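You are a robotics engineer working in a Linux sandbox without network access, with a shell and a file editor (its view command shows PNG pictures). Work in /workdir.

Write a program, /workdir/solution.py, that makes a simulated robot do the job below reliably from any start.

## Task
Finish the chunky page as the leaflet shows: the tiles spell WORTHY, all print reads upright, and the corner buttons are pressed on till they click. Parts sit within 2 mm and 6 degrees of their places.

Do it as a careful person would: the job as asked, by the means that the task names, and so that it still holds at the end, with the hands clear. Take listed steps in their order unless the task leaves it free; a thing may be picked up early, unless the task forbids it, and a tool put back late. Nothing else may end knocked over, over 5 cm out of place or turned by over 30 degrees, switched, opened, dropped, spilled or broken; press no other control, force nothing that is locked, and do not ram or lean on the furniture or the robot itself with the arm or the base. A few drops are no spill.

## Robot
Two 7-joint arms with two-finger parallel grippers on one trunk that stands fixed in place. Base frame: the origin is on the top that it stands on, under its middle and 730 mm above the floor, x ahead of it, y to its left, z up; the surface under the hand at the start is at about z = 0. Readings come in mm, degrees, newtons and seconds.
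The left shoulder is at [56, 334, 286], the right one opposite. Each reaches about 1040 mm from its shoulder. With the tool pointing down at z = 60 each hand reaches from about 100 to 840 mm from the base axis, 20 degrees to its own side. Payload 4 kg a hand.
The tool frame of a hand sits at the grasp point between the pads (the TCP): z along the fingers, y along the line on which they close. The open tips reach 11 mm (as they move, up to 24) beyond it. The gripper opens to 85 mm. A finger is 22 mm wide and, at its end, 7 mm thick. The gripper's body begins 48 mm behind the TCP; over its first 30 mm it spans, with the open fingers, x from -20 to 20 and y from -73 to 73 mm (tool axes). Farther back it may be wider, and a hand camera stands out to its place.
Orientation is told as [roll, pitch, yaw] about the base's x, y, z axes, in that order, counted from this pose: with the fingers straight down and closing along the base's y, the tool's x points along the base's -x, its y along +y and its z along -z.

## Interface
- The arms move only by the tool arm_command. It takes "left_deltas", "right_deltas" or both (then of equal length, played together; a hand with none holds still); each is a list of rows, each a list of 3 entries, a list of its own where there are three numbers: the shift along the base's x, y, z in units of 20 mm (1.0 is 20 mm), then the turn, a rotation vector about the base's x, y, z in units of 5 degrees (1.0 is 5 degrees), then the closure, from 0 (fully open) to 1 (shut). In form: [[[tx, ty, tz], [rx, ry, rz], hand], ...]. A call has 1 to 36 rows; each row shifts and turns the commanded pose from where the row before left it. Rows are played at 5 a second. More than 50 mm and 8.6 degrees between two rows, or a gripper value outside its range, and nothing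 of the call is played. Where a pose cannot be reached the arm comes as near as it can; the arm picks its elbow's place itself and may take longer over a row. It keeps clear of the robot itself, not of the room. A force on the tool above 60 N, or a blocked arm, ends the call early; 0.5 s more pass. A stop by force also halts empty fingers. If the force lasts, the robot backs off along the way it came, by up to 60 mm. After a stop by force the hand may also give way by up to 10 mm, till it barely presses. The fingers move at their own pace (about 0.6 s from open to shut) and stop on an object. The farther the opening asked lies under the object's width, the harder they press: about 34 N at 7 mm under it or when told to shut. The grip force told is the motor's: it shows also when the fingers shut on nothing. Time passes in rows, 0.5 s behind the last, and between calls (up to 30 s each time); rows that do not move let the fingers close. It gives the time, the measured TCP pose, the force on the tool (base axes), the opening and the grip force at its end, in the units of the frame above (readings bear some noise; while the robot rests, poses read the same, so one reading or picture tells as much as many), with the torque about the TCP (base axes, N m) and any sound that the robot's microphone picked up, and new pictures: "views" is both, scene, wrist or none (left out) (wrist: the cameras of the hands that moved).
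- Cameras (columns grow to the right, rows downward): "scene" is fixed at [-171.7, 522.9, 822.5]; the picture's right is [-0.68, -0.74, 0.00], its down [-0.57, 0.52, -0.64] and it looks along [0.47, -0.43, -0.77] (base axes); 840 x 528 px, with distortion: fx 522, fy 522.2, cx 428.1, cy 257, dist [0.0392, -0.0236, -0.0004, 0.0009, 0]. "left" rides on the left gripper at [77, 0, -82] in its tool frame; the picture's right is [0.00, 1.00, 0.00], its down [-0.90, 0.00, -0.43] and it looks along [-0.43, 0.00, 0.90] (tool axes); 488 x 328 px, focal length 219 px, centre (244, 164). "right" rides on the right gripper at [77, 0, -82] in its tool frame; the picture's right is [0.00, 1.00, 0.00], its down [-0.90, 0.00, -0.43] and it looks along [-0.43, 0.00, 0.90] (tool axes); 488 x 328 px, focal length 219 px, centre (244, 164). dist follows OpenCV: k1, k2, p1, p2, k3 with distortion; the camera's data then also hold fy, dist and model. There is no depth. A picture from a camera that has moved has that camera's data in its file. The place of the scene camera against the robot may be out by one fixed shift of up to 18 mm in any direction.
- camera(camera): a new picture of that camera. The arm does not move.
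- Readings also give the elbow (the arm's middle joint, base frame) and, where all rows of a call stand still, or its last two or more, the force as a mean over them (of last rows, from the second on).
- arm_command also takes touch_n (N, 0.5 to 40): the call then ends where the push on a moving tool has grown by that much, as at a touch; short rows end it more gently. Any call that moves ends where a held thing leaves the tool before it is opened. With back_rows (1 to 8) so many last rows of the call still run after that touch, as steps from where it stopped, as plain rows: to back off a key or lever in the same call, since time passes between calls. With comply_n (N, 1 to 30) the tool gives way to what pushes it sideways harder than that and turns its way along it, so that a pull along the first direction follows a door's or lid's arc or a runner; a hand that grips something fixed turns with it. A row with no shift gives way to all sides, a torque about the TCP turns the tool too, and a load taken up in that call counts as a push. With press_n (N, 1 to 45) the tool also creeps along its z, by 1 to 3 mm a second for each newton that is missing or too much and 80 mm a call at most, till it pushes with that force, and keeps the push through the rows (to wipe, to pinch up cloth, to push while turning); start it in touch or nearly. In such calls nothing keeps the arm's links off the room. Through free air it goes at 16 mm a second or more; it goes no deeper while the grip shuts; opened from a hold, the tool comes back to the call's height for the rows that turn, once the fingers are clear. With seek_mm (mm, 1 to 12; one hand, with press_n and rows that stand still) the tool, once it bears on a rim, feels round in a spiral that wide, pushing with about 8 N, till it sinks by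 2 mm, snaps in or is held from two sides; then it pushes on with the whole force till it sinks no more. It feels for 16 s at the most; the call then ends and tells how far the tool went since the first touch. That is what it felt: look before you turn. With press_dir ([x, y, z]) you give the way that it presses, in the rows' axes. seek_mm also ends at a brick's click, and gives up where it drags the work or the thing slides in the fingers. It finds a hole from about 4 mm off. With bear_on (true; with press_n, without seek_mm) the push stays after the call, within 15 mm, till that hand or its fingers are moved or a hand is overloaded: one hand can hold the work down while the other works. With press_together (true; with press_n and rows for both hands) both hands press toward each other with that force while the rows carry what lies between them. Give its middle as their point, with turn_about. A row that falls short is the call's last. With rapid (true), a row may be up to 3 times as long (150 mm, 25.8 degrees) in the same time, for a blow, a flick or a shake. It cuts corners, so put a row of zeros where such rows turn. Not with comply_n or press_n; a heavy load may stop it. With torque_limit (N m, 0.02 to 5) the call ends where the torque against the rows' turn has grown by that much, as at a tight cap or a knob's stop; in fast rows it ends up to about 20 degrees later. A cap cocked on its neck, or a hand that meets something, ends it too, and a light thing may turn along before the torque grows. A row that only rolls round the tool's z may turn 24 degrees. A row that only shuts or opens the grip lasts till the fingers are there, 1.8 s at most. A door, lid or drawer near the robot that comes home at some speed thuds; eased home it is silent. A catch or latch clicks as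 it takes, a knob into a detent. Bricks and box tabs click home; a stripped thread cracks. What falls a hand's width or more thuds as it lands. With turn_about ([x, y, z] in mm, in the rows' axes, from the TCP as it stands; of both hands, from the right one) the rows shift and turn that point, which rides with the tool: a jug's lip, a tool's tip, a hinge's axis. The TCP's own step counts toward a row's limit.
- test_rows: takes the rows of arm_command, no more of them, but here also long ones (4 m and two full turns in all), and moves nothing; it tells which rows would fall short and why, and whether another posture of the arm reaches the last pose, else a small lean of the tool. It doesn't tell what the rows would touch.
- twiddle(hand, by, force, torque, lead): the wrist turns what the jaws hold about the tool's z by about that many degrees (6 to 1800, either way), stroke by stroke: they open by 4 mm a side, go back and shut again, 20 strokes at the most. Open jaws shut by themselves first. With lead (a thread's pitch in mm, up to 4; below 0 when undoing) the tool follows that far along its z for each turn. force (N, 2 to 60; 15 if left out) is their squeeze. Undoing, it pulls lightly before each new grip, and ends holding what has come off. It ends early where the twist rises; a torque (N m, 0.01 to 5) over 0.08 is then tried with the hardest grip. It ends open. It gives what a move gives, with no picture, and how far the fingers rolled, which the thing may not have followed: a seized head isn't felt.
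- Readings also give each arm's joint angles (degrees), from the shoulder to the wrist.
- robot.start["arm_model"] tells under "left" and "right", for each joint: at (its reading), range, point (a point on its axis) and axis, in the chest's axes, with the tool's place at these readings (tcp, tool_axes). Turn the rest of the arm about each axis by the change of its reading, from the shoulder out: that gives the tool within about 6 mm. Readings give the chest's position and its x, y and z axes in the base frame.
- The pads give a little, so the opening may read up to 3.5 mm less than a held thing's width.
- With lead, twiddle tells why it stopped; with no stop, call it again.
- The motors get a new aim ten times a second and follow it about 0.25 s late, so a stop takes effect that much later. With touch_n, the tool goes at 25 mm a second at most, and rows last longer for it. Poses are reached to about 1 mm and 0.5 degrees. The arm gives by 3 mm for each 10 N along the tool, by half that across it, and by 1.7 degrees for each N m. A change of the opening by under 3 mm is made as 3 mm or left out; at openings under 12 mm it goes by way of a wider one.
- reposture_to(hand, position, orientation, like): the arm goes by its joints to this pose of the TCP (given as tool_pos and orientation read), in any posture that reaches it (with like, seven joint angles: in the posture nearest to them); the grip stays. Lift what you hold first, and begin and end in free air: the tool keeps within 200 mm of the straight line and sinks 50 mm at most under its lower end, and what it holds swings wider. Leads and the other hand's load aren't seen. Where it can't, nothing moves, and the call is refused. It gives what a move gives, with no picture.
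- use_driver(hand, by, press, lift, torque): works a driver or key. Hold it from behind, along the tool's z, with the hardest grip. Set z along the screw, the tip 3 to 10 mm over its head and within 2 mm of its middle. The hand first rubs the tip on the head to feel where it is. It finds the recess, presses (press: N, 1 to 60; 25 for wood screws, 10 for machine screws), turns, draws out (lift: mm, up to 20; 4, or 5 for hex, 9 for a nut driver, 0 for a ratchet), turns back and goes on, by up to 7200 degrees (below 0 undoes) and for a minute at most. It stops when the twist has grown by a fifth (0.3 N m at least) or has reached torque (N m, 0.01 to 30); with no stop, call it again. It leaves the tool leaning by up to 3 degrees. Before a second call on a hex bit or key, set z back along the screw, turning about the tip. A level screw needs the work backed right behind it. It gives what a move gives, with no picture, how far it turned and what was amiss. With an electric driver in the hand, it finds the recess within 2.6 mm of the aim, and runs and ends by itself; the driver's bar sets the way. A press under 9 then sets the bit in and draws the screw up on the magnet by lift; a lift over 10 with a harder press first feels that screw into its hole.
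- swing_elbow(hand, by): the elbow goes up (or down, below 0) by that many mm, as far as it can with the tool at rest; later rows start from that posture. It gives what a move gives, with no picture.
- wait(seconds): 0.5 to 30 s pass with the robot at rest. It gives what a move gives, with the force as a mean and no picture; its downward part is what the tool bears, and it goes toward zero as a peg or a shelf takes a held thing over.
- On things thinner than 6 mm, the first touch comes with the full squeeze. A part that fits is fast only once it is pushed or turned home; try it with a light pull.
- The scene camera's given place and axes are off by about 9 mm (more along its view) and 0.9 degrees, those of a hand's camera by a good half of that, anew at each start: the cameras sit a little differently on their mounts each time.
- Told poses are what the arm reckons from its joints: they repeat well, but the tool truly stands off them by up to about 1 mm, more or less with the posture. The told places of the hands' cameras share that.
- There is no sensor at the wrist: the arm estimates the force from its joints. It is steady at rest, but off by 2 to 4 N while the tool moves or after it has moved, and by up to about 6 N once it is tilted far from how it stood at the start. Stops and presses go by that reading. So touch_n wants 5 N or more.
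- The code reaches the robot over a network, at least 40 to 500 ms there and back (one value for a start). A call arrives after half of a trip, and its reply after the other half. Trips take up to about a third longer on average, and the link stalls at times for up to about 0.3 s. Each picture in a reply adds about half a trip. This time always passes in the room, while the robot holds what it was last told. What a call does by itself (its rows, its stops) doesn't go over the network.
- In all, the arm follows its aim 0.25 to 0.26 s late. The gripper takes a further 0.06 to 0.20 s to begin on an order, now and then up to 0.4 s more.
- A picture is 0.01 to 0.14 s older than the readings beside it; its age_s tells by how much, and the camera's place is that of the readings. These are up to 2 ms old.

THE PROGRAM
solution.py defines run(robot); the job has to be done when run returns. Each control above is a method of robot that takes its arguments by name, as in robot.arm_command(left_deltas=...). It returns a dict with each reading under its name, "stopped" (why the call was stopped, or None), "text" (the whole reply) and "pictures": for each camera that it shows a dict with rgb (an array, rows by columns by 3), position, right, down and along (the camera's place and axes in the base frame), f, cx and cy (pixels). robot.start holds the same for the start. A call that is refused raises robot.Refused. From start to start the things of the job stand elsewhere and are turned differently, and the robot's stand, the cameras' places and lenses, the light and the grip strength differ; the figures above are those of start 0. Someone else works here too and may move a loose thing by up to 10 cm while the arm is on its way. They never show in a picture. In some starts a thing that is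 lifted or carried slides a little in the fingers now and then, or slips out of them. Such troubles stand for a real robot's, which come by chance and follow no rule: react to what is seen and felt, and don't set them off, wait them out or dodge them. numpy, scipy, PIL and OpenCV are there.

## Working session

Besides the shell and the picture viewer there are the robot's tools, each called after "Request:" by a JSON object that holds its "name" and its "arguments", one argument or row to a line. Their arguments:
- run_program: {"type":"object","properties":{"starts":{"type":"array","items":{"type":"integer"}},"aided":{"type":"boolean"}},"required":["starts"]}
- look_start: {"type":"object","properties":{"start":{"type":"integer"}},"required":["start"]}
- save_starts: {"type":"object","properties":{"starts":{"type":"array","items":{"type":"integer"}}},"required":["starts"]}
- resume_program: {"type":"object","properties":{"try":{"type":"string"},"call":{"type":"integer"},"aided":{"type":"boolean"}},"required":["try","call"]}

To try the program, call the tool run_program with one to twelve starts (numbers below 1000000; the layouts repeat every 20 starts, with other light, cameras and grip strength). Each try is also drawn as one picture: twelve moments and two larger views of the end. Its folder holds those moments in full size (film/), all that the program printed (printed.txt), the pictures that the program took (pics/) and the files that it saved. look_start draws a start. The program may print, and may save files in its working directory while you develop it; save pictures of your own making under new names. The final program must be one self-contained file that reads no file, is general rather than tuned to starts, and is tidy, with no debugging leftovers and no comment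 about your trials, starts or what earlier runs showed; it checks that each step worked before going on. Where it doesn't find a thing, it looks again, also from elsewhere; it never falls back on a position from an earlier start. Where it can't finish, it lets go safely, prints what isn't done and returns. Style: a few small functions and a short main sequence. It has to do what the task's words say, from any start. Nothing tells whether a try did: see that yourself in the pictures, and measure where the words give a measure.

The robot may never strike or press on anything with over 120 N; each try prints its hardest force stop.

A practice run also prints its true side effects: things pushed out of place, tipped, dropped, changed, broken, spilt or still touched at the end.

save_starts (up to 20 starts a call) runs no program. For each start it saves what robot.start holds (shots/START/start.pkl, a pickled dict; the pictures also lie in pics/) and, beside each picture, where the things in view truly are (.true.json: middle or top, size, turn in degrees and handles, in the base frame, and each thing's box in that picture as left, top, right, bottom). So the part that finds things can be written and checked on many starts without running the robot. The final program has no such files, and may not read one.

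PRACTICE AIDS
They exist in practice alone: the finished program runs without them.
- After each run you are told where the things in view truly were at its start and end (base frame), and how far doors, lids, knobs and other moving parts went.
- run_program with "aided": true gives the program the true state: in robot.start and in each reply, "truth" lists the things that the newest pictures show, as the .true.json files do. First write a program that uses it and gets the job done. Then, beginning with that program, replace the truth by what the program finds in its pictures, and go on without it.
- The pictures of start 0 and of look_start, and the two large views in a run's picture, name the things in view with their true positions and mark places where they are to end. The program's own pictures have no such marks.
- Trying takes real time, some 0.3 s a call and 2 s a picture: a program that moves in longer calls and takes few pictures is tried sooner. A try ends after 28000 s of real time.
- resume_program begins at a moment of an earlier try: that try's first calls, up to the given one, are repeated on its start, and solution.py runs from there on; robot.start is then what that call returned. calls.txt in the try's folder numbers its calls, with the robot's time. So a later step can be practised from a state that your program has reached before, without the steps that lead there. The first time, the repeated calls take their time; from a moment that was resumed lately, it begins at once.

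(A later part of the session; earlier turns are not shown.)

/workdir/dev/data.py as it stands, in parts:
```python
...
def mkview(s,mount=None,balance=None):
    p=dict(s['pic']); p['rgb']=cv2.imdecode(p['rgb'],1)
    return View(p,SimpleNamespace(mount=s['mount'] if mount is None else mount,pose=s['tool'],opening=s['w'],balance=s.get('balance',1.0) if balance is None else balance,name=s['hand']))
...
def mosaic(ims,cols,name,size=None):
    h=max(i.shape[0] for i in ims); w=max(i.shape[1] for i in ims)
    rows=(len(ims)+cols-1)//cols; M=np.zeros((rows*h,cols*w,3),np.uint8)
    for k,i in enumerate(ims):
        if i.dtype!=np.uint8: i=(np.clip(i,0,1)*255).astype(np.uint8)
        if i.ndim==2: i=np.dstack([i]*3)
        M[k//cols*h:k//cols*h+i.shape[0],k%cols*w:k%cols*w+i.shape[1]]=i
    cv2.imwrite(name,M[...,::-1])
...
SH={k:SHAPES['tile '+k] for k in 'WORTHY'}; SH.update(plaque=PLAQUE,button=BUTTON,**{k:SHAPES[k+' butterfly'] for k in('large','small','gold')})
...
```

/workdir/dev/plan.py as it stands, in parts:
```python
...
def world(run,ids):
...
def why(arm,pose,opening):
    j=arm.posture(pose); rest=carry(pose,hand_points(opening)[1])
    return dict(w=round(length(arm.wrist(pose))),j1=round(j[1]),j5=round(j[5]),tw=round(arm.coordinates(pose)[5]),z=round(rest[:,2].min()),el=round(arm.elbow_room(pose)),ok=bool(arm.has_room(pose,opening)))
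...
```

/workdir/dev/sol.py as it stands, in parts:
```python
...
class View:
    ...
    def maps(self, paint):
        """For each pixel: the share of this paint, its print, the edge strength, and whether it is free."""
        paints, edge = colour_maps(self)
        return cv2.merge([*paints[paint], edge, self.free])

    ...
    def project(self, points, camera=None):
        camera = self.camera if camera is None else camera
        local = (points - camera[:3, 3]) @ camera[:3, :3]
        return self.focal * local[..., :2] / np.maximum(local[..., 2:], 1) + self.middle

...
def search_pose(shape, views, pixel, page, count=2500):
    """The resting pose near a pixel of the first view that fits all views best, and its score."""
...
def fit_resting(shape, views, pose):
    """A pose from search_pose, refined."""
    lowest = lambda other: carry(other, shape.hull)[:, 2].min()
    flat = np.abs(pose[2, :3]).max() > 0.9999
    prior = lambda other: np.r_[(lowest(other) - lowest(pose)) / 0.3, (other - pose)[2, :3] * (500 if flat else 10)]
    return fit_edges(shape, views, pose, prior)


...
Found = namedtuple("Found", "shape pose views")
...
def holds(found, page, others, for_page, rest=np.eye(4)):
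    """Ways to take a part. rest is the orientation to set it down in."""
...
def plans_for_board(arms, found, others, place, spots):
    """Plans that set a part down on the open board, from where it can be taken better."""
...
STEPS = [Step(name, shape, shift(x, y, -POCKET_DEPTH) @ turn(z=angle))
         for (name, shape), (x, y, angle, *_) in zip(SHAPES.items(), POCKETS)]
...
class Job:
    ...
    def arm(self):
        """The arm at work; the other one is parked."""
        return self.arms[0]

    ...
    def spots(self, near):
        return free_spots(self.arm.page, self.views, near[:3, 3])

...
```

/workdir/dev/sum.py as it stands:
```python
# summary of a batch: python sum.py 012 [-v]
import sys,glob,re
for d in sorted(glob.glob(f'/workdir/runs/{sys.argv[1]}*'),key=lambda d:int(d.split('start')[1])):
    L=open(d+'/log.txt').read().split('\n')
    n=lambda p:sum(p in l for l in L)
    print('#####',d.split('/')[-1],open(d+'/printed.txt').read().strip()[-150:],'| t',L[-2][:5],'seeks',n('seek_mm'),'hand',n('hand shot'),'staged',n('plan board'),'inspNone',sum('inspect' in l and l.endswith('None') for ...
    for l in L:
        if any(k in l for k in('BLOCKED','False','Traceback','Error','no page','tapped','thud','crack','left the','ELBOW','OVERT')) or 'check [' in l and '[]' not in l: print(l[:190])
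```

Request:
{"name": "run_program", "arguments": {
  "starts": [46,29,35,36,38,39],
  "aided": true
}}

```text
start 46: the program ran to its end; ended at 996 s after 548 calls; force stops 0; side effects: none; picture: runs/019_start46/film.png
truly, at the start (base frame, mm): pink letter tile middle [286.0, 401.0, 15.0], turned -95.0 degrees; orange letter tile middle [480.0, 255.0, 15.0], turned 25.0 degrees; yellow letter tile middle [396.0, 572.0, 15.0], turned 144.0 degrees; green letter tile middle [196.0, 376.0, 15.0], turned 38.0 degrees; teal letter tile middle [104.0, 506.0, 7.0], turned 56.0 degrees; blue letter tile middle [389.0, 522.0, 15.0], turned 178.0 degrees; verse plaque middle [500.0, 489.0, 15.0], turned -150.0 degrees; large chunky butterfly middle [471.0, -28.0, 16.0], turned -50.0 degrees; small chunky butterfly middle [502.0, -152.0, 16.0], turned 40.0 degrees; gold chunky butterfly middle [479.0, -217.0, 16.0], turned -179.0 degrees; corner button middle [466.0, 77.0, 13.0], turned -101.0 degrees; corner button middle [332.0, -167.0, 13.0], turned 179.0 degrees; corner button middle [262.0, -195.0, 13.0], turned -46.0 degrees; corner button middle [262.0, 64.0, 13.0], turned 43.0 degrees; chunky page middle [335.0, 180.0, 14.0], turned -90.0 degrees; blue project board middle [355.0, 180.0, 8.0], turned -90.0 degrees
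truly, at the end (base frame, mm): pink letter tile middle [394.0, 238.0, 17.0], turned -90.0 degrees; orange letter tile middle [394.0, 215.0, 17.0], turned 90.0 degrees; yellow letter tile middle [394.0, 192.0, 17.0], turned -90.0 degrees; green letter tile middle [395.0, 170.0, 17.0], turned -90.0 degrees; teal letter tile middle [395.0, 147.0, 17.0], turned 90.0 degrees; blue letter tile middle [395.0, 124.0, 17.0], turned -90.0 degrees; verse plaque middle [323.0, 157.0, 17.0], turned -94.0 degrees; large chunky butterfly middle [348.0, 219.0, 18.0], turned -70.0 degrees; small chunky butterfly middle [289.0, 216.0, 18.0], turned -110.0 degrees; gold chunky butterfly middle [258.0, 169.0, 18.0], turned -80.0 degrees; corner button middle [246.0, 239.0, 19.0], turned -72.0 degrees; corner button middle [423.0, 123.0, 19.0], turned -156.0 degrees; corner button middle [245.0, 123.0, 19.0], turned -40.0 degrees; corner button middle [424.0, 239.0, 19.0], turned 22.0 degrees; shut green tin middle [357.0, 675.0, 11.0], turned -85.0 degrees; blue ribbon reel middle [345.0, -315.0, 9.0], turned -90.0 degrees
The page is finished.

start 29: the program ran to its end; ended at 1523 s after 699 calls; force stops 0; side effects: none; picture: runs/019_start29/film.png
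truly, at the start (base frame, mm): pink letter tile middle [285.0, 419.0, 15.0], turned 69.0 degrees; orange letter tile middle [472.0, 125.0, 15.0], turned -96.0 degrees; yellow letter tile middle [410.0, 382.0, 15.0], turned 128.0 degrees; green letter tile middle [304.0, 518.0, 15.0], turned -167.0 degrees; teal letter tile middle [244.0, 546.0, 7.0], turned -35.0 degrees; blue letter tile middle [417.0, 484.0, 15.0], turned -81.0 degrees; verse plaque middle [507.0, 406.0, 15.0], turned 54.0 degrees; large chunky butterfly middle [487.0, -20.0, 16.0], turned 161.0 degrees; small chunky butterfly middle [498.0, -251.0, 16.0], turned 152.0 degrees; gold chunky butterfly middle [311.0, -244.0, 16.0], turned -136.0 degrees; corner button middle [378.0, -1.0, 13.0], turned 59.0 degrees; corner button middle [383.0, -197.0, 13.0], turned 38.0 degrees; corner button middle [213.0, -227.0, 13.0], turned 171.0 degrees; corner button middle [244.0, -14.0, 13.0], turned -46.0 degrees; chunky page middle [335.0, 130.0, 14.0], turned -90.0 degrees; blue project board middle [355.0, 130.0, 8.0], turned -90.0 degrees
truly, at the end (base frame, mm): pink letter tile middle [396.0, 186.0, 17.0], turned -91.0 degrees; orange letter tile middle [395.0, 164.0, 17.0], turned -91.0 degrees; yellow letter tile middle [395.0, 141.0, 17.0], turned -91.0 degrees; green letter tile middle [395.0, 118.0, 17.0], turned -91.0 degrees; teal letter tile middle [395.0, 95.0, 17.0], turned -90.0 degrees; blue letter tile middle [395.0, 73.0, 17.0], turned -91.0 degrees; verse plaque middle [323.0, 106.0, 17.0], turned -95.0 degrees; large chunky butterfly middle [348.0, 169.0, 18.0], turned -71.0 degrees; small chunky butterfly middle [291.0, 167.0, 18.0], turned -111.0 degrees; gold chunky butterfly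 middle [259.0, 119.0, 18.0], turned -81.0 degrees; corner button middle [423.0, 71.0, 19.0], turned 63.0 degrees; corner button middle [425.0, 187.0, 19.0], turned 42.0 degrees; corner button middle [247.0, 190.0, 19.0], turned -77.0 degrees; corner button middle [245.0, 74.0, 19.0], turned -23.0 degrees; shut green tin middle [357.0, 625.0, 11.0], turned -85.0 degrees; blue ribbon reel middle [345.0, -365.0, 9.0], turned -90.0 degrees
The page is finished.

start 35: the program ran to its end; ended at 1001 s after 569 calls; force stops 0; side effects: none; picture: runs/019_start35/film.png
truly, at the start (base frame, mm): pink letter tile middle [190.0, 452.0, 15.0], turned -15.0 degrees; orange letter tile middle [392.0, 342.0, 15.0], turned 60.0 degrees; yellow letter tile middle [415.0, 488.0, 15.0], turned -121.0 degrees; green letter tile middle [132.0, 588.0, 7.0], turned 71.0 degrees; teal letter tile middle [187.0, 552.0, 15.0], turned -166.0 degrees; blue letter tile middle [303.0, 482.0, 15.0], turned -96.0 degrees; verse plaque middle [395.0, 420.0, 15.0], turned -90.0 degrees; large chunky butterfly middle [437.0, 140.0, 16.0], turned 55.0 degrees; small chunky butterfly middle [280.0, -159.0, 16.0], turned 42.0 degrees; gold chunky butterfly middle [450.0, -167.0, 16.0], turned -94.0 degrees; corner button middle [430.0, 10.0, 13.0], turned -105.0 degrees; corner button middle [408.0, -131.0, 13.0], turned -16.0 degrees; corner button middle [250.0, -76.0, 13.0], turned -147.0 degrees; corner button middle [159.0, -3.0, 13.0], turned -87.0 degrees; shut green tin middle [307.0, 675.0, 11.0], turned -85.0 degrees; page leaflet middle [579.0, 203.0, 133.0], turned -91.0 degrees
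truly, at the end (base frame, mm): pink letter tile middle [344.0, 238.0, 17.0], turned -90.0 degrees; orange letter tile middle [344.0, 215.0, 17.0], turned 91.0 degrees; yellow letter tile middle [345.0, 193.0, 17.0], turned -90.0 degrees; green letter tile middle [345.0, 169.0, 17.0], turned -89.0 degrees; teal letter tile middle [345.0, 146.0, 17.0], turned 90.0 degrees; blue letter tile middle [346.0, 124.0, 17.0], turned -89.0 degrees; verse plaque middle [274.0, 156.0, 17.0], turned -94.0 degrees; large chunky butterfly middle [298.0, 219.0, 18.0], turned -69.0 degrees; small chunky butterfly middle [239.0, 216.0, 18.0], turned -109.0 degrees; gold chunky butterfly middle [209.0, 168.0, 18.0], turned -80.0 degrees; corner button middle [374.0, 239.0, 19.0], turned -9.0 degrees; corner button middle [196.0, 238.0, 19.0], turned 30.0 degrees; corner button middle [374.0, 123.0, 19.0], turned -145.0 degrees; corner button middle [196.0, 122.0, 19.0], turned -45.0 degrees; shut green tin middle [307.0, 675.0, 11.0], turned -85.0 degrees; blue ribbon reel middle [295.0, -315.0, 9.0], turned -90.0 degrees
The page is finished.

start 36: the program ran to its end; ended at 1201 s after 525 calls; force stops 0; side effects: none; picture: runs/019_start36/film.png
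truly, at the start (base frame, mm): pink letter tile middle [152.0, 123.0, 15.0], turned 58.0 degrees; orange letter tile middle [442.0, 77.0, 15.0], turned 112.0 degrees; yellow letter tile middle [273.0, 276.0, 15.0], turned -4.0 degrees; green letter tile middle [134.0, 79.0, 7.0], turned -178.0 degrees; teal letter tile middle [43.0, 219.0, 7.0], turned -147.0 degrees; blue letter tile middle [279.0, 330.0, 15.0], turned -162.0 degrees; verse plaque middle [379.0, 241.0, 15.0], turned 14.0 degrees; large chunky butterfly middle [340.0, -193.0, 16.0], turned -113.0 degrees; small chunky butterfly middle [428.0, -387.0, 16.0], turned -172.0 degrees; gold chunky butterfly middle [311.0, -340.0, 16.0], turned 2.0 degrees; corner button middle [425.0, -69.0, 13.0], turned 60.0 degrees; corner button middle [361.0, -324.0, 13.0], turned -13.0 degrees; corner button middle [249.0, -187.0, 13.0], turned 151.0 degrees; corner button middle [238.0, -146.0, 13.0], turned 1.0 degrees; page leaflet middle [584.0, -40.0, 133.0], turned -90.0 degrees; blue project board middle [305.0, -20.0, 8.0], turned -90.0 degrees
truly, at the end (base frame, mm): pink letter tile middle [344.0, 37.0, 17.0], turned -89.0 degrees; orange letter tile middle [345.0, 15.0, 17.0], turned 91.0 degrees; yellow letter tile middle [345.0, -8.0, 17.0], turned -89.0 degrees; green letter tile middle [345.0, -31.0, 17.0], turned -89.0 degrees; teal letter tile middle [345.0, -53.0, 17.0], turned 90.0 degrees; blue letter tile middle [346.0, -77.0, 17.0], turned -90.0 degrees; verse plaque middle [274.0, -44.0, 17.0], turned -94.0 degrees; large chunky butterfly middle [298.0, 18.0, 18.0], turned -69.0 degrees; small chunky butterfly middle [240.0, 16.0, 18.0], turned -110.0 degrees; gold chunky butterfly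 middle [209.0, -33.0, 18.0], turned -78.0 degrees; corner button middle [374.0, -77.0, 19.0], turned 67.0 degrees; corner button middle [374.0, 39.0, 19.0], turned 60.0 degrees; corner button middle [196.0, -79.0, 19.0], turned 140.0 degrees; corner button middle [196.0, 37.0, 19.0], turned -12.0 degrees; shut green tin middle [307.0, 475.0, 11.0], turned -85.0 degrees; blue ribbon reel middle [295.0, -515.0, 9.0], turned -90.0 degrees
The page is finished.

start 38: the program ran to its end; ended at 2033 s after 1383 calls; force stops 0; side effects: none; picture: runs/019_start38/film.png
truly, at the start (base frame, mm): pink letter tile middle [39.0, 223.0, 7.0], turned 0.0 degrees; orange letter tile middle [456.0, 159.0, 15.0], turned -71.0 degrees; yellow letter tile middle [333.0, 316.0, 15.0], turned -112.0 degrees; green letter tile middle [253.0, 373.0, 15.0], turned -15.0 degrees; teal letter tile middle [221.0, 264.0, 15.0], turned -170.0 degrees; blue letter tile middle [400.0, 319.0, 15.0], turned 155.0 degrees; verse plaque middle [475.0, 316.0, 15.0], turned -77.0 degrees; large chunky butterfly middle [382.0, -148.0, 16.0], turned -76.0 degrees; small chunky butterfly middle [364.0, -316.0, 16.0], turned 113.0 degrees; gold chunky butterfly middle [454.0, -241.0, 16.0], turned 1.0 degrees; corner button middle [371.0, -90.0, 13.0], turned 97.0 degrees; corner button middle [513.0, -248.0, 13.0], turned 100.0 degrees; corner button middle [203.0, -313.0, 13.0], turned 26.0 degrees; corner button middle [140.0, 74.0, 5.0], turned -76.0 degrees; page leaflet middle [631.0, 28.0, 133.0], turned -89.0 degrees; shut green tin middle [357.0, 525.0, 11.0], turned -85.0 degrees
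truly, at the end (base frame, mm): pink letter tile middle [395.0, 87.0, 17.0], turned -89.0 degrees; orange letter tile middle [395.0, 64.0, 17.0], turned -90.0 degrees; yellow letter tile middle [396.0, 41.0, 17.0], turned -90.0 degrees; green letter tile middle [396.0, 18.0, 17.0], turned -90.0 degrees; teal letter tile middle [395.0, -5.0, 17.0], turned 90.0 degrees; blue letter tile middle [396.0, -27.0, 17.0], turned -91.0 degrees; verse plaque middle [324.0, 6.0, 17.0], turned -94.0 degrees; large chunky butterfly middle [349.0, 69.0, 18.0], turned -69.0 degrees; small chunky butterfly middle [290.0, 65.0, 18.0], turned -110.0 degrees; gold chunky butterfly middle [259.0, 18.0, 18.0], turned -80.0 degrees; corner button middle [425.0, 88.0, 19.0], turned 120.0 degrees; corner button middle [425.0, -28.0, 19.0], turned -152.0 degrees; corner button middle [247.0, -28.0, 19.0], turned 34.0 degrees; corner button middle [247.0, 88.0, 19.0], turned -76.0 degrees; shut green tin middle [357.0, 525.0, 11.0], turned -85.0 degrees; blue ribbon reel middle [345.0, -465.0, 9.0], turned -90.0 degrees
The page is finished.

start 39: the program ran to its end; ended at 964 s after 486 calls; force stops 0; side effects: none; picture: runs/019_start39/film.png
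truly, at the start (base frame, mm): pink letter tile middle [291.0, 184.0, 15.0], turned -13.0 degrees; orange letter tile middle [486.0, 76.0, 15.0], turned -160.0 degrees; yellow letter tile middle [333.0, 398.0, 15.0], turned -85.0 degrees; green letter tile middle [209.0, 318.0, 15.0], turned -103.0 degrees; teal letter tile middle [102.0, 94.0, 7.0], turned -93.0 degrees; blue letter tile middle [462.0, 328.0, 15.0], turned 178.0 degrees; verse plaque middle [358.0, 321.0, 15.0], turned -90.0 degrees; large chunky butterfly middle [382.0, -115.0, 16.0], turned 47.0 degrees; small chunky butterfly middle [403.0, -226.0, 16.0], turned -108.0 degrees; gold chunky butterfly middle [450.0, -364.0, 16.0], turned 147.0 degrees; corner button middle [481.0, 11.0, 13.0], turned 178.0 degrees; corner button middle [390.0, -338.0, 13.0], turned 163.0 degrees; corner button middle [273.0, -245.0, 13.0], turned -17.0 degrees; corner button middle [242.0, -325.0, 13.0], turned 81.0 degrees; page leaflet middle [631.0, 75.0, 133.0], turned -89.0 degrees; blue project board middle [355.0, 30.0, 8.0], turned -90.0 degrees
truly, at the end (base frame, mm): pink letter tile middle [395.0, 86.0, 17.0], turned -90.0 degrees; orange letter tile middle [395.0, 64.0, 17.0], turned -90.0 degrees; yellow letter tile middle [395.0, 41.0, 17.0], turned -90.0 degrees; green letter tile middle [396.0, 19.0, 17.0], turned -90.0 degrees; teal letter tile middle [395.0, -4.0, 17.0], turned -90.0 degrees; blue letter tile middle [395.0, -27.0, 17.0], turned -90.0 degrees; verse plaque middle [324.0, 6.0, 17.0], turned -94.0 degrees; large chunky butterfly middle [348.0, 68.0, 18.0], turned -70.0 degrees; small chunky butterfly middle [290.0, 65.0, 18.0], turned -110.0 degrees; gold chunky butterfly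 middle [259.0, 18.0, 18.0], turned -80.0 degrees; corner button middle [424.0, -28.0, 19.0], turned 128.0 degrees; corner button middle [246.0, 88.0, 19.0], turned -118.0 degrees; corner button middle [424.0, 88.0, 19.0], turned 7.0 degrees; corner button middle [246.0, -28.0, 19.0], turned 80.0 degrees; shut green tin middle [357.0, 525.0, 11.0], turned -85.0 degrees; blue ribbon reel middle [345.0, -465.0, 9.0], turned -90.0 degrees
The page is finished.
```

```bash
cd /workdir && python dev/sum.py 019 | cut -c1-200 | head -90; grep -c "heard: snap" runs/019*/log.txt | tr '\n' ' '
```

```text
##### 019_start29 The page is finished. | t 1523  seeks 5 hand 16 staged 4 inspNone 0 ['== button 4 True real 1425 cpu 109'] ['calls 699 minroom 72.24 rss 441']
 410   BLOCKED the part is no longer where it was seen in ['finish', 'advance', 'pick'] shot 33
 921  tapped True
1152  in place False button shot 80 [-5.21 -0.58 0.54] 0.47
1152  tapped False
1308  in place False button shot 85 [-5.51 -0.19 1.66] 0.52
1308  tapped False
1458  tapped True
1507  in place False small butterfly shot 93 [1.83 -0.57 0.14] 2.05
##### 019_start35 The page is finished. | t 1001  seeks 5 hand 14 staged 4 inspNone 0 ['== button 4 True real 991 cpu 101'] ['calls 569 minroom 30.60 rss 435']
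  75    ELBOW ROOM 36.66 arm_command
  94    ELBOW ROOM 30.60 arm_command
 296   BLOCKED the part is no longer where it was seen in ['finish', 'advance', 'pick'] shot 25
 900  tapped True
 977  in place False tile Y shot 80 [0.32 -0.61 -0.83] 0.61
##### 019_start36 The page is finished. | t 1200  seeks 3 hand 14 staged 2 inspNone 0 ['== button 4 True real 1111 cpu 103'] ['calls 525 minroom 185.77 rss 431']
 994  tapped True
1186  tapped True
##### 019_start38 The page is finished. | t 2033  seeks 3 hand 14 staged 4 inspNone 19 ['== tile W True real 1776 cpu 183'] ['calls 1383 minroom 167.77 rss 451']
 191   BLOCKED the pose is out of reach in ['set_down', 'travel', 'move'] shot 15
 193   BLOCKED the pose is out of reach in ['recover', 'travel', 'move'] shot 15
 194   BLOCKED the pose is out of reach in ['recover', 'travel', 'move'] shot 15
 195   BLOCKED the pose is out of reach in ['recover', 'travel', 'move'] shot 15
 196   BLOCKED the pose is out of reach in ['recover', 'travel', 'move'] shot 15
 197   BLOCKED the pose is out of reach in ['park', 'travel', 'move'] shot 15
 197   BLOCKED no place to look from in ['find', 'inspect', 'look_at'] shot 15
 197   BLOCKED no place to look from in ['find', 'inspect', 'look_at'] shot 15
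 209   BLOCKED the pose is out of reach in ['park', 'travel', 'move'] shot 15
 240   BLOCKED no way to take the part in ['finish', 'advance', 'choose'] shot 16
 262   BLOCKED no way to take the part in ['finish', 'advance', 'choose'] shot 17
 297   BLOCKED no way to take the part in ['finish', 'advance', 'choose'] shot 19
 320   BLOCKED no way to take the part in ['finish', 'advance', 'choose'] shot 20
 655 survey left 4 (False,)
 689 survey right 4 (False,)
 765 == tile W False real 573 cpu 54
1199  tapped True
1407  in place False gold butterfly shot 119 [1.48 0.31 -0.59] 2.12
1414 == check ['tile W']
1448   BLOCKED the pose is out of reach in ['set_down', 'travel', 'move'] shot 122
1450   BLOCKED the pose is out of reach in ['recover', 'travel', 'move'] shot 122
1451   BLOCKED the pose is out of reach in ['recover', 'travel', 'move'] shot 122
1451   BLOCKED the pose is out of reach in ['recover', 'travel', 'move'] shot 122
1452   BLOCKED the pose is out of reach in ['recover', 'travel', 'move'] shot 122
1453   BLOCKED the pose is out of reach in ['park', 'travel', 'move'] shot 122
1453   BLOCKED no place to look from in ['find', 'inspect', 'look_at'] shot 122
1453   BLOCKED no place to look from in ['find', 'inspect', 'look_at'] shot 122
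1466   BLOCKED the pose is out of reach in ['park', 'travel', 'move'] shot 122
1503   BLOCKED no way to take the part in ['finish', 'advance', 'choose'] shot 124
1526   BLOCKED no way to take the part in ['finish', 'advance', 'choose'] shot 125
1559   BLOCKED no way to take the part in ['finish', 'advance', 'choose'] shot 127
1582   BLOCKED no way to take the part in ['finish', 'advance', 'choose'] shot 128
1826 survey left 4 (False,)
1859 survey right 4 (False,)
1870 == tile W False real 1659 cpu 174
1877 == check ['tile W']
1992  in place False tile Y shot 165 [-0.70 -0.46 0.36] -0.01
1992  in place False gold butterfly shot 165 [1.08 1.02 -0.49] 1.63
1992  in place False tile W shot 165 [-0.63 0.22 6.35] 1.44
2001  in place False gold butterfly shot 166 [1.43 0.51 -1.38] 1.88
2001  in place False tile W shot 166 [-0.66 -4.21 -0.42] 0.06
2015  in place False tile W shot 167 [0.00 -0.00 -0.00] -0.25
##### 019_start39 The page is finished. | t  963  seeks 4 hand 14 staged 0 inspNone 0 ['== button 4 True real 912 cpu 97'] ['calls 486 minroom 143.13 rss 435']
 180    ! reposture_to call 88 stopped (left hand): the held thing left the tool []
 180   BLOCKED stopped (left hand): the held thing left the tool; the commanded pose is now the measured one in ['insert', 'travel', 'reposture'] shot 15
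 796  tapped True
 950  in place False gold butterfly shot 70 [1.64 -0.25 -0.20] 2.14
##### 019_start46 The page is finished. | t  996  seeks 3 hand 14 staged 2 inspNone 0 ['== button 4 True real 951 cpu 97'] ['calls 548 minroom 30.26 rss 442']
  88    ELBOW ROOM 38.77 arm_command
  90    ELBOW ROOM 33.58 arm_command
 132    ELBOW ROOM 30.26 arm_command
 345   BLOCKED the part is no longer where it was seen in ['finish', 'advance', 'pick'] shot 31
 917  tapped True
 984  in place False gold butterfly shot 78 [1.46 0.85 0.02] 2.17
runs/019_start29/log.txt:4 runs/019_start35/log.txt:4 runs/019_start36/log.txt:4 runs/019_start38/log.txt:4 runs/019_start39/log.txt:4 runs/019_start46/log.txt:4 
```

```bash
cd /workdir && p(){ awk -v a=$2 -v b=$3 '$1>=a && $1<=b' runs/$1/log.txt | cut -c1-210; echo ------; }; p 019_start38 150 245 | head -50;  p 019_start38 1877 2040 | grep -v "no go"; p 019_start29 1000 1470
```

```text
 153 survey left 4 ()
 161  inspect tile W [41 223] left shot 14 ([39, 223, 0, 0, 0], '', [2.12], [])
 170    no go right [39 223 31] [0.00 0.00 -1.00]
 170    no go right [39 223 31] [0.00 0.00 -1.00]
 170    no go right [39 223 31] [0.00 0.00 -1.00]
 170    no go right [43 223 31] [0.00 0.00 -1.00]
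 170    no go right [35 223 31] [0.00 0.00 -1.00]
 170    no go right [39 219 31] [0.00 0.00 -1.00]
 170    no go right [39 227 31] [0.00 0.00 -1.00]
 170    no go right [35 223 31] [0.00 0.00 -1.00]
 170    no go right [43 223 31] [0.00 0.00 -1.00]
 170    no go right [47 223 31] [0.00 0.00 -1.00]
 170    no go right [32 223 31] [0.00 0.00 -1.00]
 170    no go right [32 223 31] [0.00 0.00 -1.00]
 170    no go right [47 223 31] [0.00 0.00 -1.00]
 170    no go right [39 215 31] [0.00 0.00 -1.00]
 170    no go right [39 230 31] [0.00 0.00 -1.00]
 170    no go right [53 223 30] [-0.26 -0.00 -0.97]
 170    no go right [53 223 30] [-0.26 -0.00 -0.97]
 170    no go right [39 237 30] [0.00 -0.26 -0.97]
 170  plan board right cost 16.50 w 19.00 31.00 lean 15 ([316, 180, 8, -90, 0], 15)
 188   feel free [-0.33 0.01 0.51 -0.10] F [1.80 -2.10 0.10]
 190  grip 12.00 18.70 41.90
 191    ! arm_command call 110  ['right hand out of reach, approached as far as the arm can: row 1 (row 1: the arm would meet the other arm; short by 7.0 mm and 0.0 degrees)']
 191   BLOCKED the pose is out of reach in ['set_down', 'travel', 'move'] shot 15
 192    ! arm_command call 111  ['right hand out of reach, approached as far as the arm can: row 1 (row 1: the arm would meet the other arm; short by 7.0 mm and 0.0 degrees)']
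 193    ! arm_command call 112  ['right hand out of reach, approached as far as the arm can: row 1 (row 1: the arm would meet the other arm; short by 8.0 mm and 0.0 degrees)']
 193   BLOCKED the pose is out of reach in ['recover', 'travel', 'move'] shot 15
 194    ! arm_command call 113  ['right hand out of reach, approached as far as the arm can: row 1 (row 1: the arm would meet the other arm; short by 8.0 mm and 0.0 degrees)']
 194   BLOCKED the pose is out of reach in ['recover', 'travel', 'move'] shot 15
 195    ! arm_command call 114  ['right hand out of reach, approached as far as the arm can: row 1 (row 1: the arm would meet the other arm; short by 8.0 mm and 0.0 degrees)']
 195   BLOCKED the pose is out of reach in ['recover', 'travel', 'move'] shot 15
 196    ! arm_command call 115  ['right hand out of reach, approached as far as the arm can: row 1 (row 1: the arm would meet the other arm; short by 8.0 mm and 0.0 degrees)']
 196   BLOCKED the pose is out of reach in ['recover', 'travel', 'move'] shot 15
 197    ! arm_command call 116  ['right hand out of reach, approached as far as the arm can: row 1 (row 1: the arm would meet the other arm; short by 8.0 mm and 0.0 degrees)']
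 197   BLOCKED the pose is out of reach in ['park', 'travel', 'move'] shot 15
 197   BLOCKED no place to look from in ['find', 'inspect', 'look_at'] shot 15
 197   BLOCKED no place to look from in ['find', 'inspect', 'look_at'] shot 15
 197 survey right 0 (True,)
 209    ! arm_command call 219  ['right hand out of reach, approached as far as the arm can: row 1 (row 1: the arm would meet the other arm; short by 8.0 mm and 0.0 degrees)']
 209   BLOCKED the pose is out of reach in ['park', 'travel', 'move'] shot 15
 231  inspect tile W [39 216] left shot 16 ([40, 223, 0, -11, 0], '', [2.08], [])
 240    no go right [40 223 31] [0.00 -0.00 -1.00]
 240    no go right [40 223 31] [0.00 -0.00 -1.00]
 240   BLOCKED no way to take the part in ['finish', 'advance', 'choose'] shot 16
------
1877 == check ['tile W']
1887  inspect tile W [-12.00 196] left shot 159 ([-16, 196, 0, 106, 0], '', [2.08], [])
1893  plan board right cost 0.00 w 19.00 31.00 lean 0 ([315, 179, 8, -90, 0], 0)
1904   feel free [-0.16 0.76 -0.23 0.00] F [-0.40 -1.10 1.10]
1906  grip 12.00 18.70 41.70
1925   feel free [-0.02 0.32 3.54 0.12] F [-1.50 -3.70 7.20]
1953  inspect tile W [315 178] left shot 161 ([315, 180, 8, -90, 0], '', [2.09], [])
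1953  plan page left cost 0.59 w 22.00 34.00 lean 0 
1959   feel free [-0.44 0.27 0.42 0.29] F [-0.40 0.20 0.60]
1960  grip 15.00 22.10 41.10
1964   hand shot 163 [-0.38 -0.00 0.21 -0.01 0.34 0.16] page [0.12 0.30 -0.54 0.10]
1968   feel touch [0.07 -0.41 6.25 0.07] F [0.30 0.00 0.80]
1985    ! arm_command call 1357  ['the left tool went since the first touch: [0.2, -0.4, -0.1]']
1985   press 10 {'seek_mm': 2} [0.10 -0.40 -0.30] F [1.70 3.00 7.40]
1989  in place True tile W shot 164 [-0.74 0.03 0.24] 1.72
1989 == tile W True real 1776 cpu 183
1992  in place False tile Y shot 165 [-0.70 -0.46 0.36] -0.01
1992  in place False gold butterfly shot 165 [1.08 1.02 -0.49] 1.63
1992  in place False tile W shot 165 [-0.63 0.22 6.35] 1.44
2001  in place False gold butterfly shot 166 [1.43 0.51 -1.38] 1.88
2001  in place False tile W shot 166 [-0.66 -4.21 -0.42] 0.06
2015  in place False tile W shot 167 [0.00 -0.00 -0.00] -0.25
2028 == check []
2033 calls 1383 minroom 167.77 rss 451
------
1009   feel free [0.15 0.96 0.26 -0.00] F [0.60 -1.10 1.00]
1011  grip 11.07 18.00 25.40
1021   hand shot 79 [0.14 0.31 0.13 0.02 0.02 0.00] page [-0.05 -0.36 -0.05 0.35]
1044   feel touch [6.49 -4.14 9.44 0.07] F [0.80 -0.10 -1.10]
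1059    ! arm_command call 541 stopped in row 10 (left hand): it sank and bears again, or is held from two sides ['the left tool went since the first touch: [1.7, -1.9, -6.1]']
1059   press 10 {'seek_mm': 2} [1.80 -1.90 -6.30] F [0.10 -2.20 0.20]
1063   press 22 {} [0.60 0.40 -1.60] F [0.70 -1.30 3.80]
1134   feel touch [4.00 -3.40 5.00 0.00] F [0.50 0.80 -1.10]
1139   press 30 {} [0.30 -0.60 0.00] F [0.10 1.20 2.00]
1143   press 45 {} [0.20 -0.40 0.00] F [2.20 1.60 4.60]
1148   press 45 {} [-0.10 0.10 -0.10] F [1.90 2.10 1.60]
1152  in place False button shot 80 [-5.21 -0.58 0.54] 0.47
1152  tapped False
1167  inspect button [240 184] left shot 82 ([256, 181, 15, 69, 0], '', [1.75, 1.98], ['small butterfly', 'gold butterfly'])
1167  plan page left cost 0.77 w 18.06 30.06 lean 0 
1175   feel free [-0.04 0.01 0.98 0.07] F [0.50 -0.30 -0.40]
1177  grip 11.06 17.60 25.70
1182   hand shot 84 [0.12 0.14 0.05 0.01 -0.13 -0.00] page [-0.46 -0.20 0.12 -0.01]
1197   feel touch [5.80 -4.66 10.86 0.02] F [1.70 -0.70 -0.90]
1214    ! arm_command call 592  ['the left tool went since the first touch: [1.8, -1.9, -3.1]']
1214   press 10 {'seek_mm': 2} [2.00 -1.70 -3.50] F [5.60 -2.30 6.00]
1219   press 22 {} [-0.40 -0.10 -4.20] F [2.70 -0.40 4.30]
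1272   feel touch [2.50 -1.90 9.40 -0.00] F [-2.00 0.80 0.10]
1290    ! arm_command call 606  ['the left tool went since the first touch: [-1.9, 3.8, -4.1]']
1290   press 10 {'seek_mm': 3} [-2.10 3.90 -4.50] F [1.50 -1.10 6.40]
1295   press 30 {} [0.40 -0.20 0.00] F [0.70 -0.50 4.80]
1300   press 45 {} [0.30 -0.10 0.00] F [0.90 -0.60 3.80]
1304   press 45 {} [0.20 -0.20 0.20] F [1.60 0.10 4.20]
1308  in place False button shot 85 [-5.51 -0.19 1.66] 0.52
1308  tapped False
1323  inspect button [240 184] left shot 87 ([253, 178, 14, 106, 0], '', [1.79, 2.03], ['small butterfly', 'gold butterfly'])
1323  plan page left cost 0.78 w 18.02 30.02 lean 0 
1332   feel free [0.36 0.05 0.09 0.08] F [1.00 -0.80 -1.40]
1334  grip 11.02 18.00 25.50
1338   hand shot 89 [-0.17 -0.71 1.85 0.00 0.01 -0.00] page [-0.31 0.07 -0.02 0.01]
1362   feel touch [3.19 -2.37 8.67 -0.11] F [-0.90 0.40 -1.00]
1374    ! arm_command call 643 stopped in row 10 (left hand): it sank and bears again, or is held from two sides ['the left tool went since the first touch: [-1.1, 6.0, -4.2]']
1374   press 10 {'seek_mm': 2} [-1.00 6.10 -4.10] F [-0.30 -0.40 0.60]
1378   press 22 {} [0.40 -0.60 -0.70] F [-0.50 -0.30 4.60]
1447   feel touch [3.60 -2.40 6.00 -0.00] F [1.00 0.00 -1.40]
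1452   press 30 {} [0.60 -0.40 -0.10] F [-1.10 1.10 3.10]
1455    ! arm_command call 661  ['heard: snap']
1457   press 45 {} [-0.60 -0.10 -1.00] F [1.30 1.10 2.10]
1458  tapped True
1458 == button 3 True real 1372 cpu 103
------
```

```bash
cd /workdir/dev && cat > t32.py <<'E'
from plan import *
J,vs,D=world('019_start38',[16]); page=J.arm.page; shape=SH['W']
pose,sc=search_pose(shape,vs,vs[0].project(np.array([40,223,7.])),page); pose=fit_resting(shape,vs,pose); f=Found(shape,pose,vs)
print(pose.round(2),sc,np.array(J.spots(pose)).round())
hs=sorted(holds(f,page,[],False),key=lambda h:h[0]); print(len(hs))
seen=set()
for c,tool,w,o in hs:
    k=tuple(tool[:3,:3].round(1).ravel())
    if k in seen: continue
    seen.add(k); print(round(c),tool[:3,2].round(2),tool[:3,0].round(1),[why(a,tool,o) for a in J.arms])
print([(round(p.cost),p.arm.name) for p in sorted(plans_for_board(J.arms,f,[],STEPS[0].place,J.spots(pose)),key=lambda p:p.cost)])
mosaic([vs[0].rgb,vs[0].maps('board')[...,0],mkview(D['shots'][15]).rgb],3,'/workdir/pics/a.png')
E
OMP_NUM_THREADS=1 python t32.py | sed "s/'//g" | cut -c1-220
```

```text
[[  0.98   0.19  -0.    40.01]
 [ -0.19   0.98   0.   223.17]
 [  0.    -0.     1.    -0.1 ]
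 [  0.     0.     0.     1.  ]] 2.101952611116076 [[316. 180.   8.]
 [291. 180.   8.]
 [341. 180.   8.]
 [266. 180.   8.]]
180
0 [ 0. -0. -1.] [-1.   0.2 -0. ] [{w: 122, j1: 39, j5: -30, tw: 90, z: 86, el: 583, ok: False}, {w: 556, j1: 50, j5: 47, tw: 77, z: 86, el: 507, ok: True}]
0 [ 0. -0. -1.] [-0.2 -1.   0. ] [{w: 122, j1: 39, j5: -29, tw: 0, z: 86, el: 583, ok: False}, {w: 556, j1: 50, j5: 47, tw: 167, z: 86, el: 507, ok: False}]
0 [ 0. -0. -1.] [ 1.  -0.2  0. ] [{w: 122, j1: 39, j5: -30, tw: -90, z: 86, el: 583, ok: False}, {w: 556, j1: 50, j5: 47, tw: -103, z: 86, el: 507, ok: True}]
0 [ 0. -0. -1.] [ 0.2  1.  -0. ] [{w: 122, j1: 39, j5: -29, tw: -180, z: 86, el: 583, ok: False}, {w: 556, j1: 50, j5: 47, tw: -13, z: 86, el: 507, ok: True}]
9 [ 0.05  0.25 -0.97] [-0.2 -0.9 -0.3] [{w: 200, j1: 32, j5: 10, tw: 0, z: 76, el: 622, ok: False}, {w: 472, j1: 44, j5: 20, tw: 165, z: 76, el: 475, ok: False}]
9 [ 0.05  0.25 -0.97] [0.2 0.9 0.3] [{w: 200, j1: 32, j5: 10, tw: -180, z: 78, el: 622, ok: False}, {w: 472, j1: 44, j5: 20, tw: -15, z: 78, el: 475, ok: True}]
9 [-0.25  0.05 -0.97] [-0.9  0.2  0.3] [{w: 146, j1: 37, j5: -17, tw: 129, z: 78, el: 618, ok: False}, {w: 542, j1: 50, j5: 45, tw: 86, z: 78, el: 504, ok: True}]
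9 [-0.25  0.05 -0.97] [ 0.9 -0.2 -0.3] [{w: 146, j1: 37, j5: -17, tw: -51, z: 76, el: 618, ok: False}, {w: 542, j1: 50, j5: 45, tw: -94, z: 76, el: 504, ok: True}]
9 [ 0.25 -0.05 -0.97] [-0.9  0.2 -0.3] [{w: 145, j1: 37, j5: -17, tw: 52, z: 76, el: 676, ok: False}, {w: 581, j1: 54, j5: 56, tw: 69, z: 76, el: 519, ok: True}]
9 [ 0.25 -0.05 -0.97] [ 0.9 -0.2  0.3] [{w: 145, j1: 37, j5: -17, tw: -128, z: 78, el: 676, ok: False}, {w: 581, j1: 54, j5: 56, tw: -111, z: 78, el: 519, ok: True}]
9 [-0.05 -0.25 -0.97] [-0.2 -0.9  0.3] [{w: 49, j1: 27, j5: -42, tw: 2, z: 78, el: 651, ok: False}, {w: 639, j1: 61, j5: 74, tw: 169, z: 78, el: 552, ok: False}]
9 [-0.05 -0.25 -0.97] [ 0.2  0.9 -0.3] [{w: 49, j1: 27, j5: -42, tw: -178, z: 76, el: 651, ok: False}, {w: 639, j1: 61, j5: 74, tw: -11, z: 76, el: 552, ok: True}]
18 [ 0.1   0.49 -0.87] [0.2 0.9 0.5] [{w: 276, j1: 40, j5: 31, tw: -180, z: 65, el: 579, ok: False}, {w: 393, j1: 43, j5: -13, tw: -19, z: 65, el: 470, ok: True}]
18 [ 0.1   0.49 -0.87] [-0.2 -0.9 -0.5] [{w: 276, j1: 40, j5: 31, tw: 0, z: 42, el: 579, ok: True}, {w: 393, j1: 43, j5: -13, tw: 161, z: 42, el: 470, ok: False}]
18 [-0.49  0.09 -0.87] [-0.9  0.2  0.5] [{w: 200, j1: 42, j5: 19, tw: 147, z: 65, el: 647, ok: False}, {w: 541, j1: 53, j5: 50, tw: 94, z: 65, el: 510, ok: True}]
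18 [-0.49  0.09 -0.87] [ 0.9 -0.2 -0.5] [{w: 200, j1: 42, j5: 19, tw: -33, z: 42, el: 647, ok: False}, {w: 541, j1: 53, j5: 50, tw: -86, z: 42, el: 510, ok: True}]
18 [ 0.49 -0.1  -0.87] [ 0.9 -0.2  0.5] [{w: 199, j1: 42, j5: 19, tw: -147, z: 65, el: 736, ok: False}, {w: 613, j1: 61, j5: 69, tw: -118, z: 65, el: 534, ok: True}]
18 [ 0.49 -0.1  -0.87] [-0.9  0.2 -0.5] [{w: 199, j1: 42, j5: 19, tw: 33, z: 42, el: 736, ok: False}, {w: 613, j1: 61, j5: 69, tw: 62, z: 42, el: 534, ok: True}]
18 [-0.1  -0.49 -0.87] [-0.2 -0.9  0.5] [{w: 59, j1: 80, j5: -50, tw: 179, z: 65, el: 1249, ok: False}, {w: 717, j1: 78, j5: 105, tw: 170, z: 65, el: 596, ok: False}]
18 [-0.1  -0.49 -0.87] [ 0.2  0.9 -0.5] [{w: 59, j1: 80, j5: -50, tw: -1, z: 42, el: 1249, ok: False}, {w: 717, j1: 78, j5: 105, tw: -10, z: 42, el: 596, ok: True}]
27 [ 0.13  0.69 -0.71] [-0.1 -0.7 -0.7] [{w: 347, j1: 50, j5: 49, tw: 0, z: 8, el: 527, ok: False}, {w: 331, j1: 49, j5: -44, tw: 158, z: 8, el: 498, ok: False}]
27 [ 0.13  0.69 -0.71] [0.1 0.7 0.7] [{w: 347, j1: 50, j5: 49, tw: -180, z: 51, el: 527, ok: False}, {w: 331, j1: 49, j5: -44, tw: -22, z: 51, el: 498, ok: True}]
27 [-0.69  0.13 -0.71] [-0.7  0.1  0.7] [{w: 263, j1: 51, j5: 34, tw: 155, z: 51, el: 652, ok: True}, {w: 552, j1: 60, j5: 61, tw: 102, z: 51, el: 519, ok: True}]
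27 [-0.69  0.13 -0.71] [ 0.7 -0.1 -0.7] [{w: 263, j1: 51, j5: 34, tw: -25, z: 7, el: 652, ok: False}, {w: 552, j1: 60, j5: 61, tw: -78, z: 7, el: 519, ok: False}]
27 [ 0.69 -0.13 -0.71] [-0.7  0.1 -0.7] [{w: 262, j1: 51, j5: 34, tw: 25, z: 7, el: 764, ok: False}, {w: 650, j1: 70, j5: 84, tw: 56, z: 7, el: 548, ok: False}]
27 [ 0.69 -0.13 -0.71] [ 0.7 -0.1  0.7] [{w: 262, j1: 51, j5: 34, tw: -155, z: 51, el: 764, ok: True}, {w: 650, j1: 70, j5: 84, tw: -124, z: 51, el: 548, ok: True}]
27 [-0.13 -0.69 -0.71] [-0.1 -0.7  0.7] [{w: 134, j1: 77, j5: -19, tw: 180, z: 51, el: 1244, ok: False}, {w: 786, j1: 93, j5: 131, tw: 171, z: 51, el: 604, ok: False}]
27 [-0.13 -0.69 -0.71] [ 0.1  0.7 -0.7] [{w: 134, j1: 77, j5: -19, tw: 0, z: 8, el: 1244, ok: False}, {w: 786, j1: 93, j5: 131, tw: -9, z: 8, el: 604, ok: False}]
36 [ 0.16  0.85 -0.5 ] [-0.1 -0.5 -0.9] [{w: 412, j1: 61, j5: 65, tw: 0, z: -27, el: 481, ok: False}, {w: 300, j1: 63, j5: -76, tw: 154, z: -27, el: 545, ok: False}]
36 [ 0.16  0.85 -0.5 ] [0.1 0.5 0.9] [{w: 412, j1: 61, j5: 65, tw: -180, z: 33, el: 481, ok: False}, {w: 300, j1: 63, j5: -76, tw: -26, z: 33, el: 545, ok: True}]
36 [-0.85  0.16 -0.5 ] [-0.5  0.1  0.9] [{w: 328, j1: 62, j5: 50, tw: 159, z: 33, el: 649, ok: False}, {w: 574, j1: 68, j5: 74, tw: 107, z: 33, el: 529, ok: True}]
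36 [-0.85  0.16 -0.5 ] [ 0.5 -0.1 -0.9] [{w: 328, j1: 62, j5: 50, tw: -21, z: -27, el: 649, ok: False}, {w: 574, j1: 68, j5: 74, tw: -73, z: -27, el: 529, ok: False}]
36 [ 0.85 -0.16 -0.5 ] [-0.5  0.1 -0.9] [{w: 326, j1: 62, j5: 49, tw: 21, z: -27, el: 780, ok: False}, {w: 688, j1: 81, j5: 100, tw: 53, z: -27, el: 557, ok: False}]
36 [ 0.85 -0.16 -0.5 ] [ 0.5 -0.1  0.9] [{w: 326, j1: 62, j5: 49, tw: -159, z: 33, el: 780, ok: False}, {w: 688, j1: 81, j5: 100, tw: -127, z: 33, el: 557, ok: True}]
36 [-0.16 -0.85 -0.5 ] [-0.1 -0.5  0.9] [{w: 210, j1: 75, j5: 14, tw: 180, z: 33, el: 1241, ok: False}, {w: 844, j1: 97, j5: 142, tw: 171, z: 33, el: 601, ok: False}]
36 [-0.16 -0.85 -0.5 ] [ 0.1  0.5 -0.9] [{w: 210, j1: 75, j5: 14, tw: 0, z: -27, el: 1241, ok: False}, {w: 844, j1: 97, j5: 142, tw: -9, z: -27, el: 601, ok: False}]
[(10, right), (10, right), (10, right), (14, right), (14, right), (14, right), (14, right), (14, right), (14, right), (18, right), (18, right), (18, right), (18, right), (18, right), (18, right), (19, left), (19, right),
```

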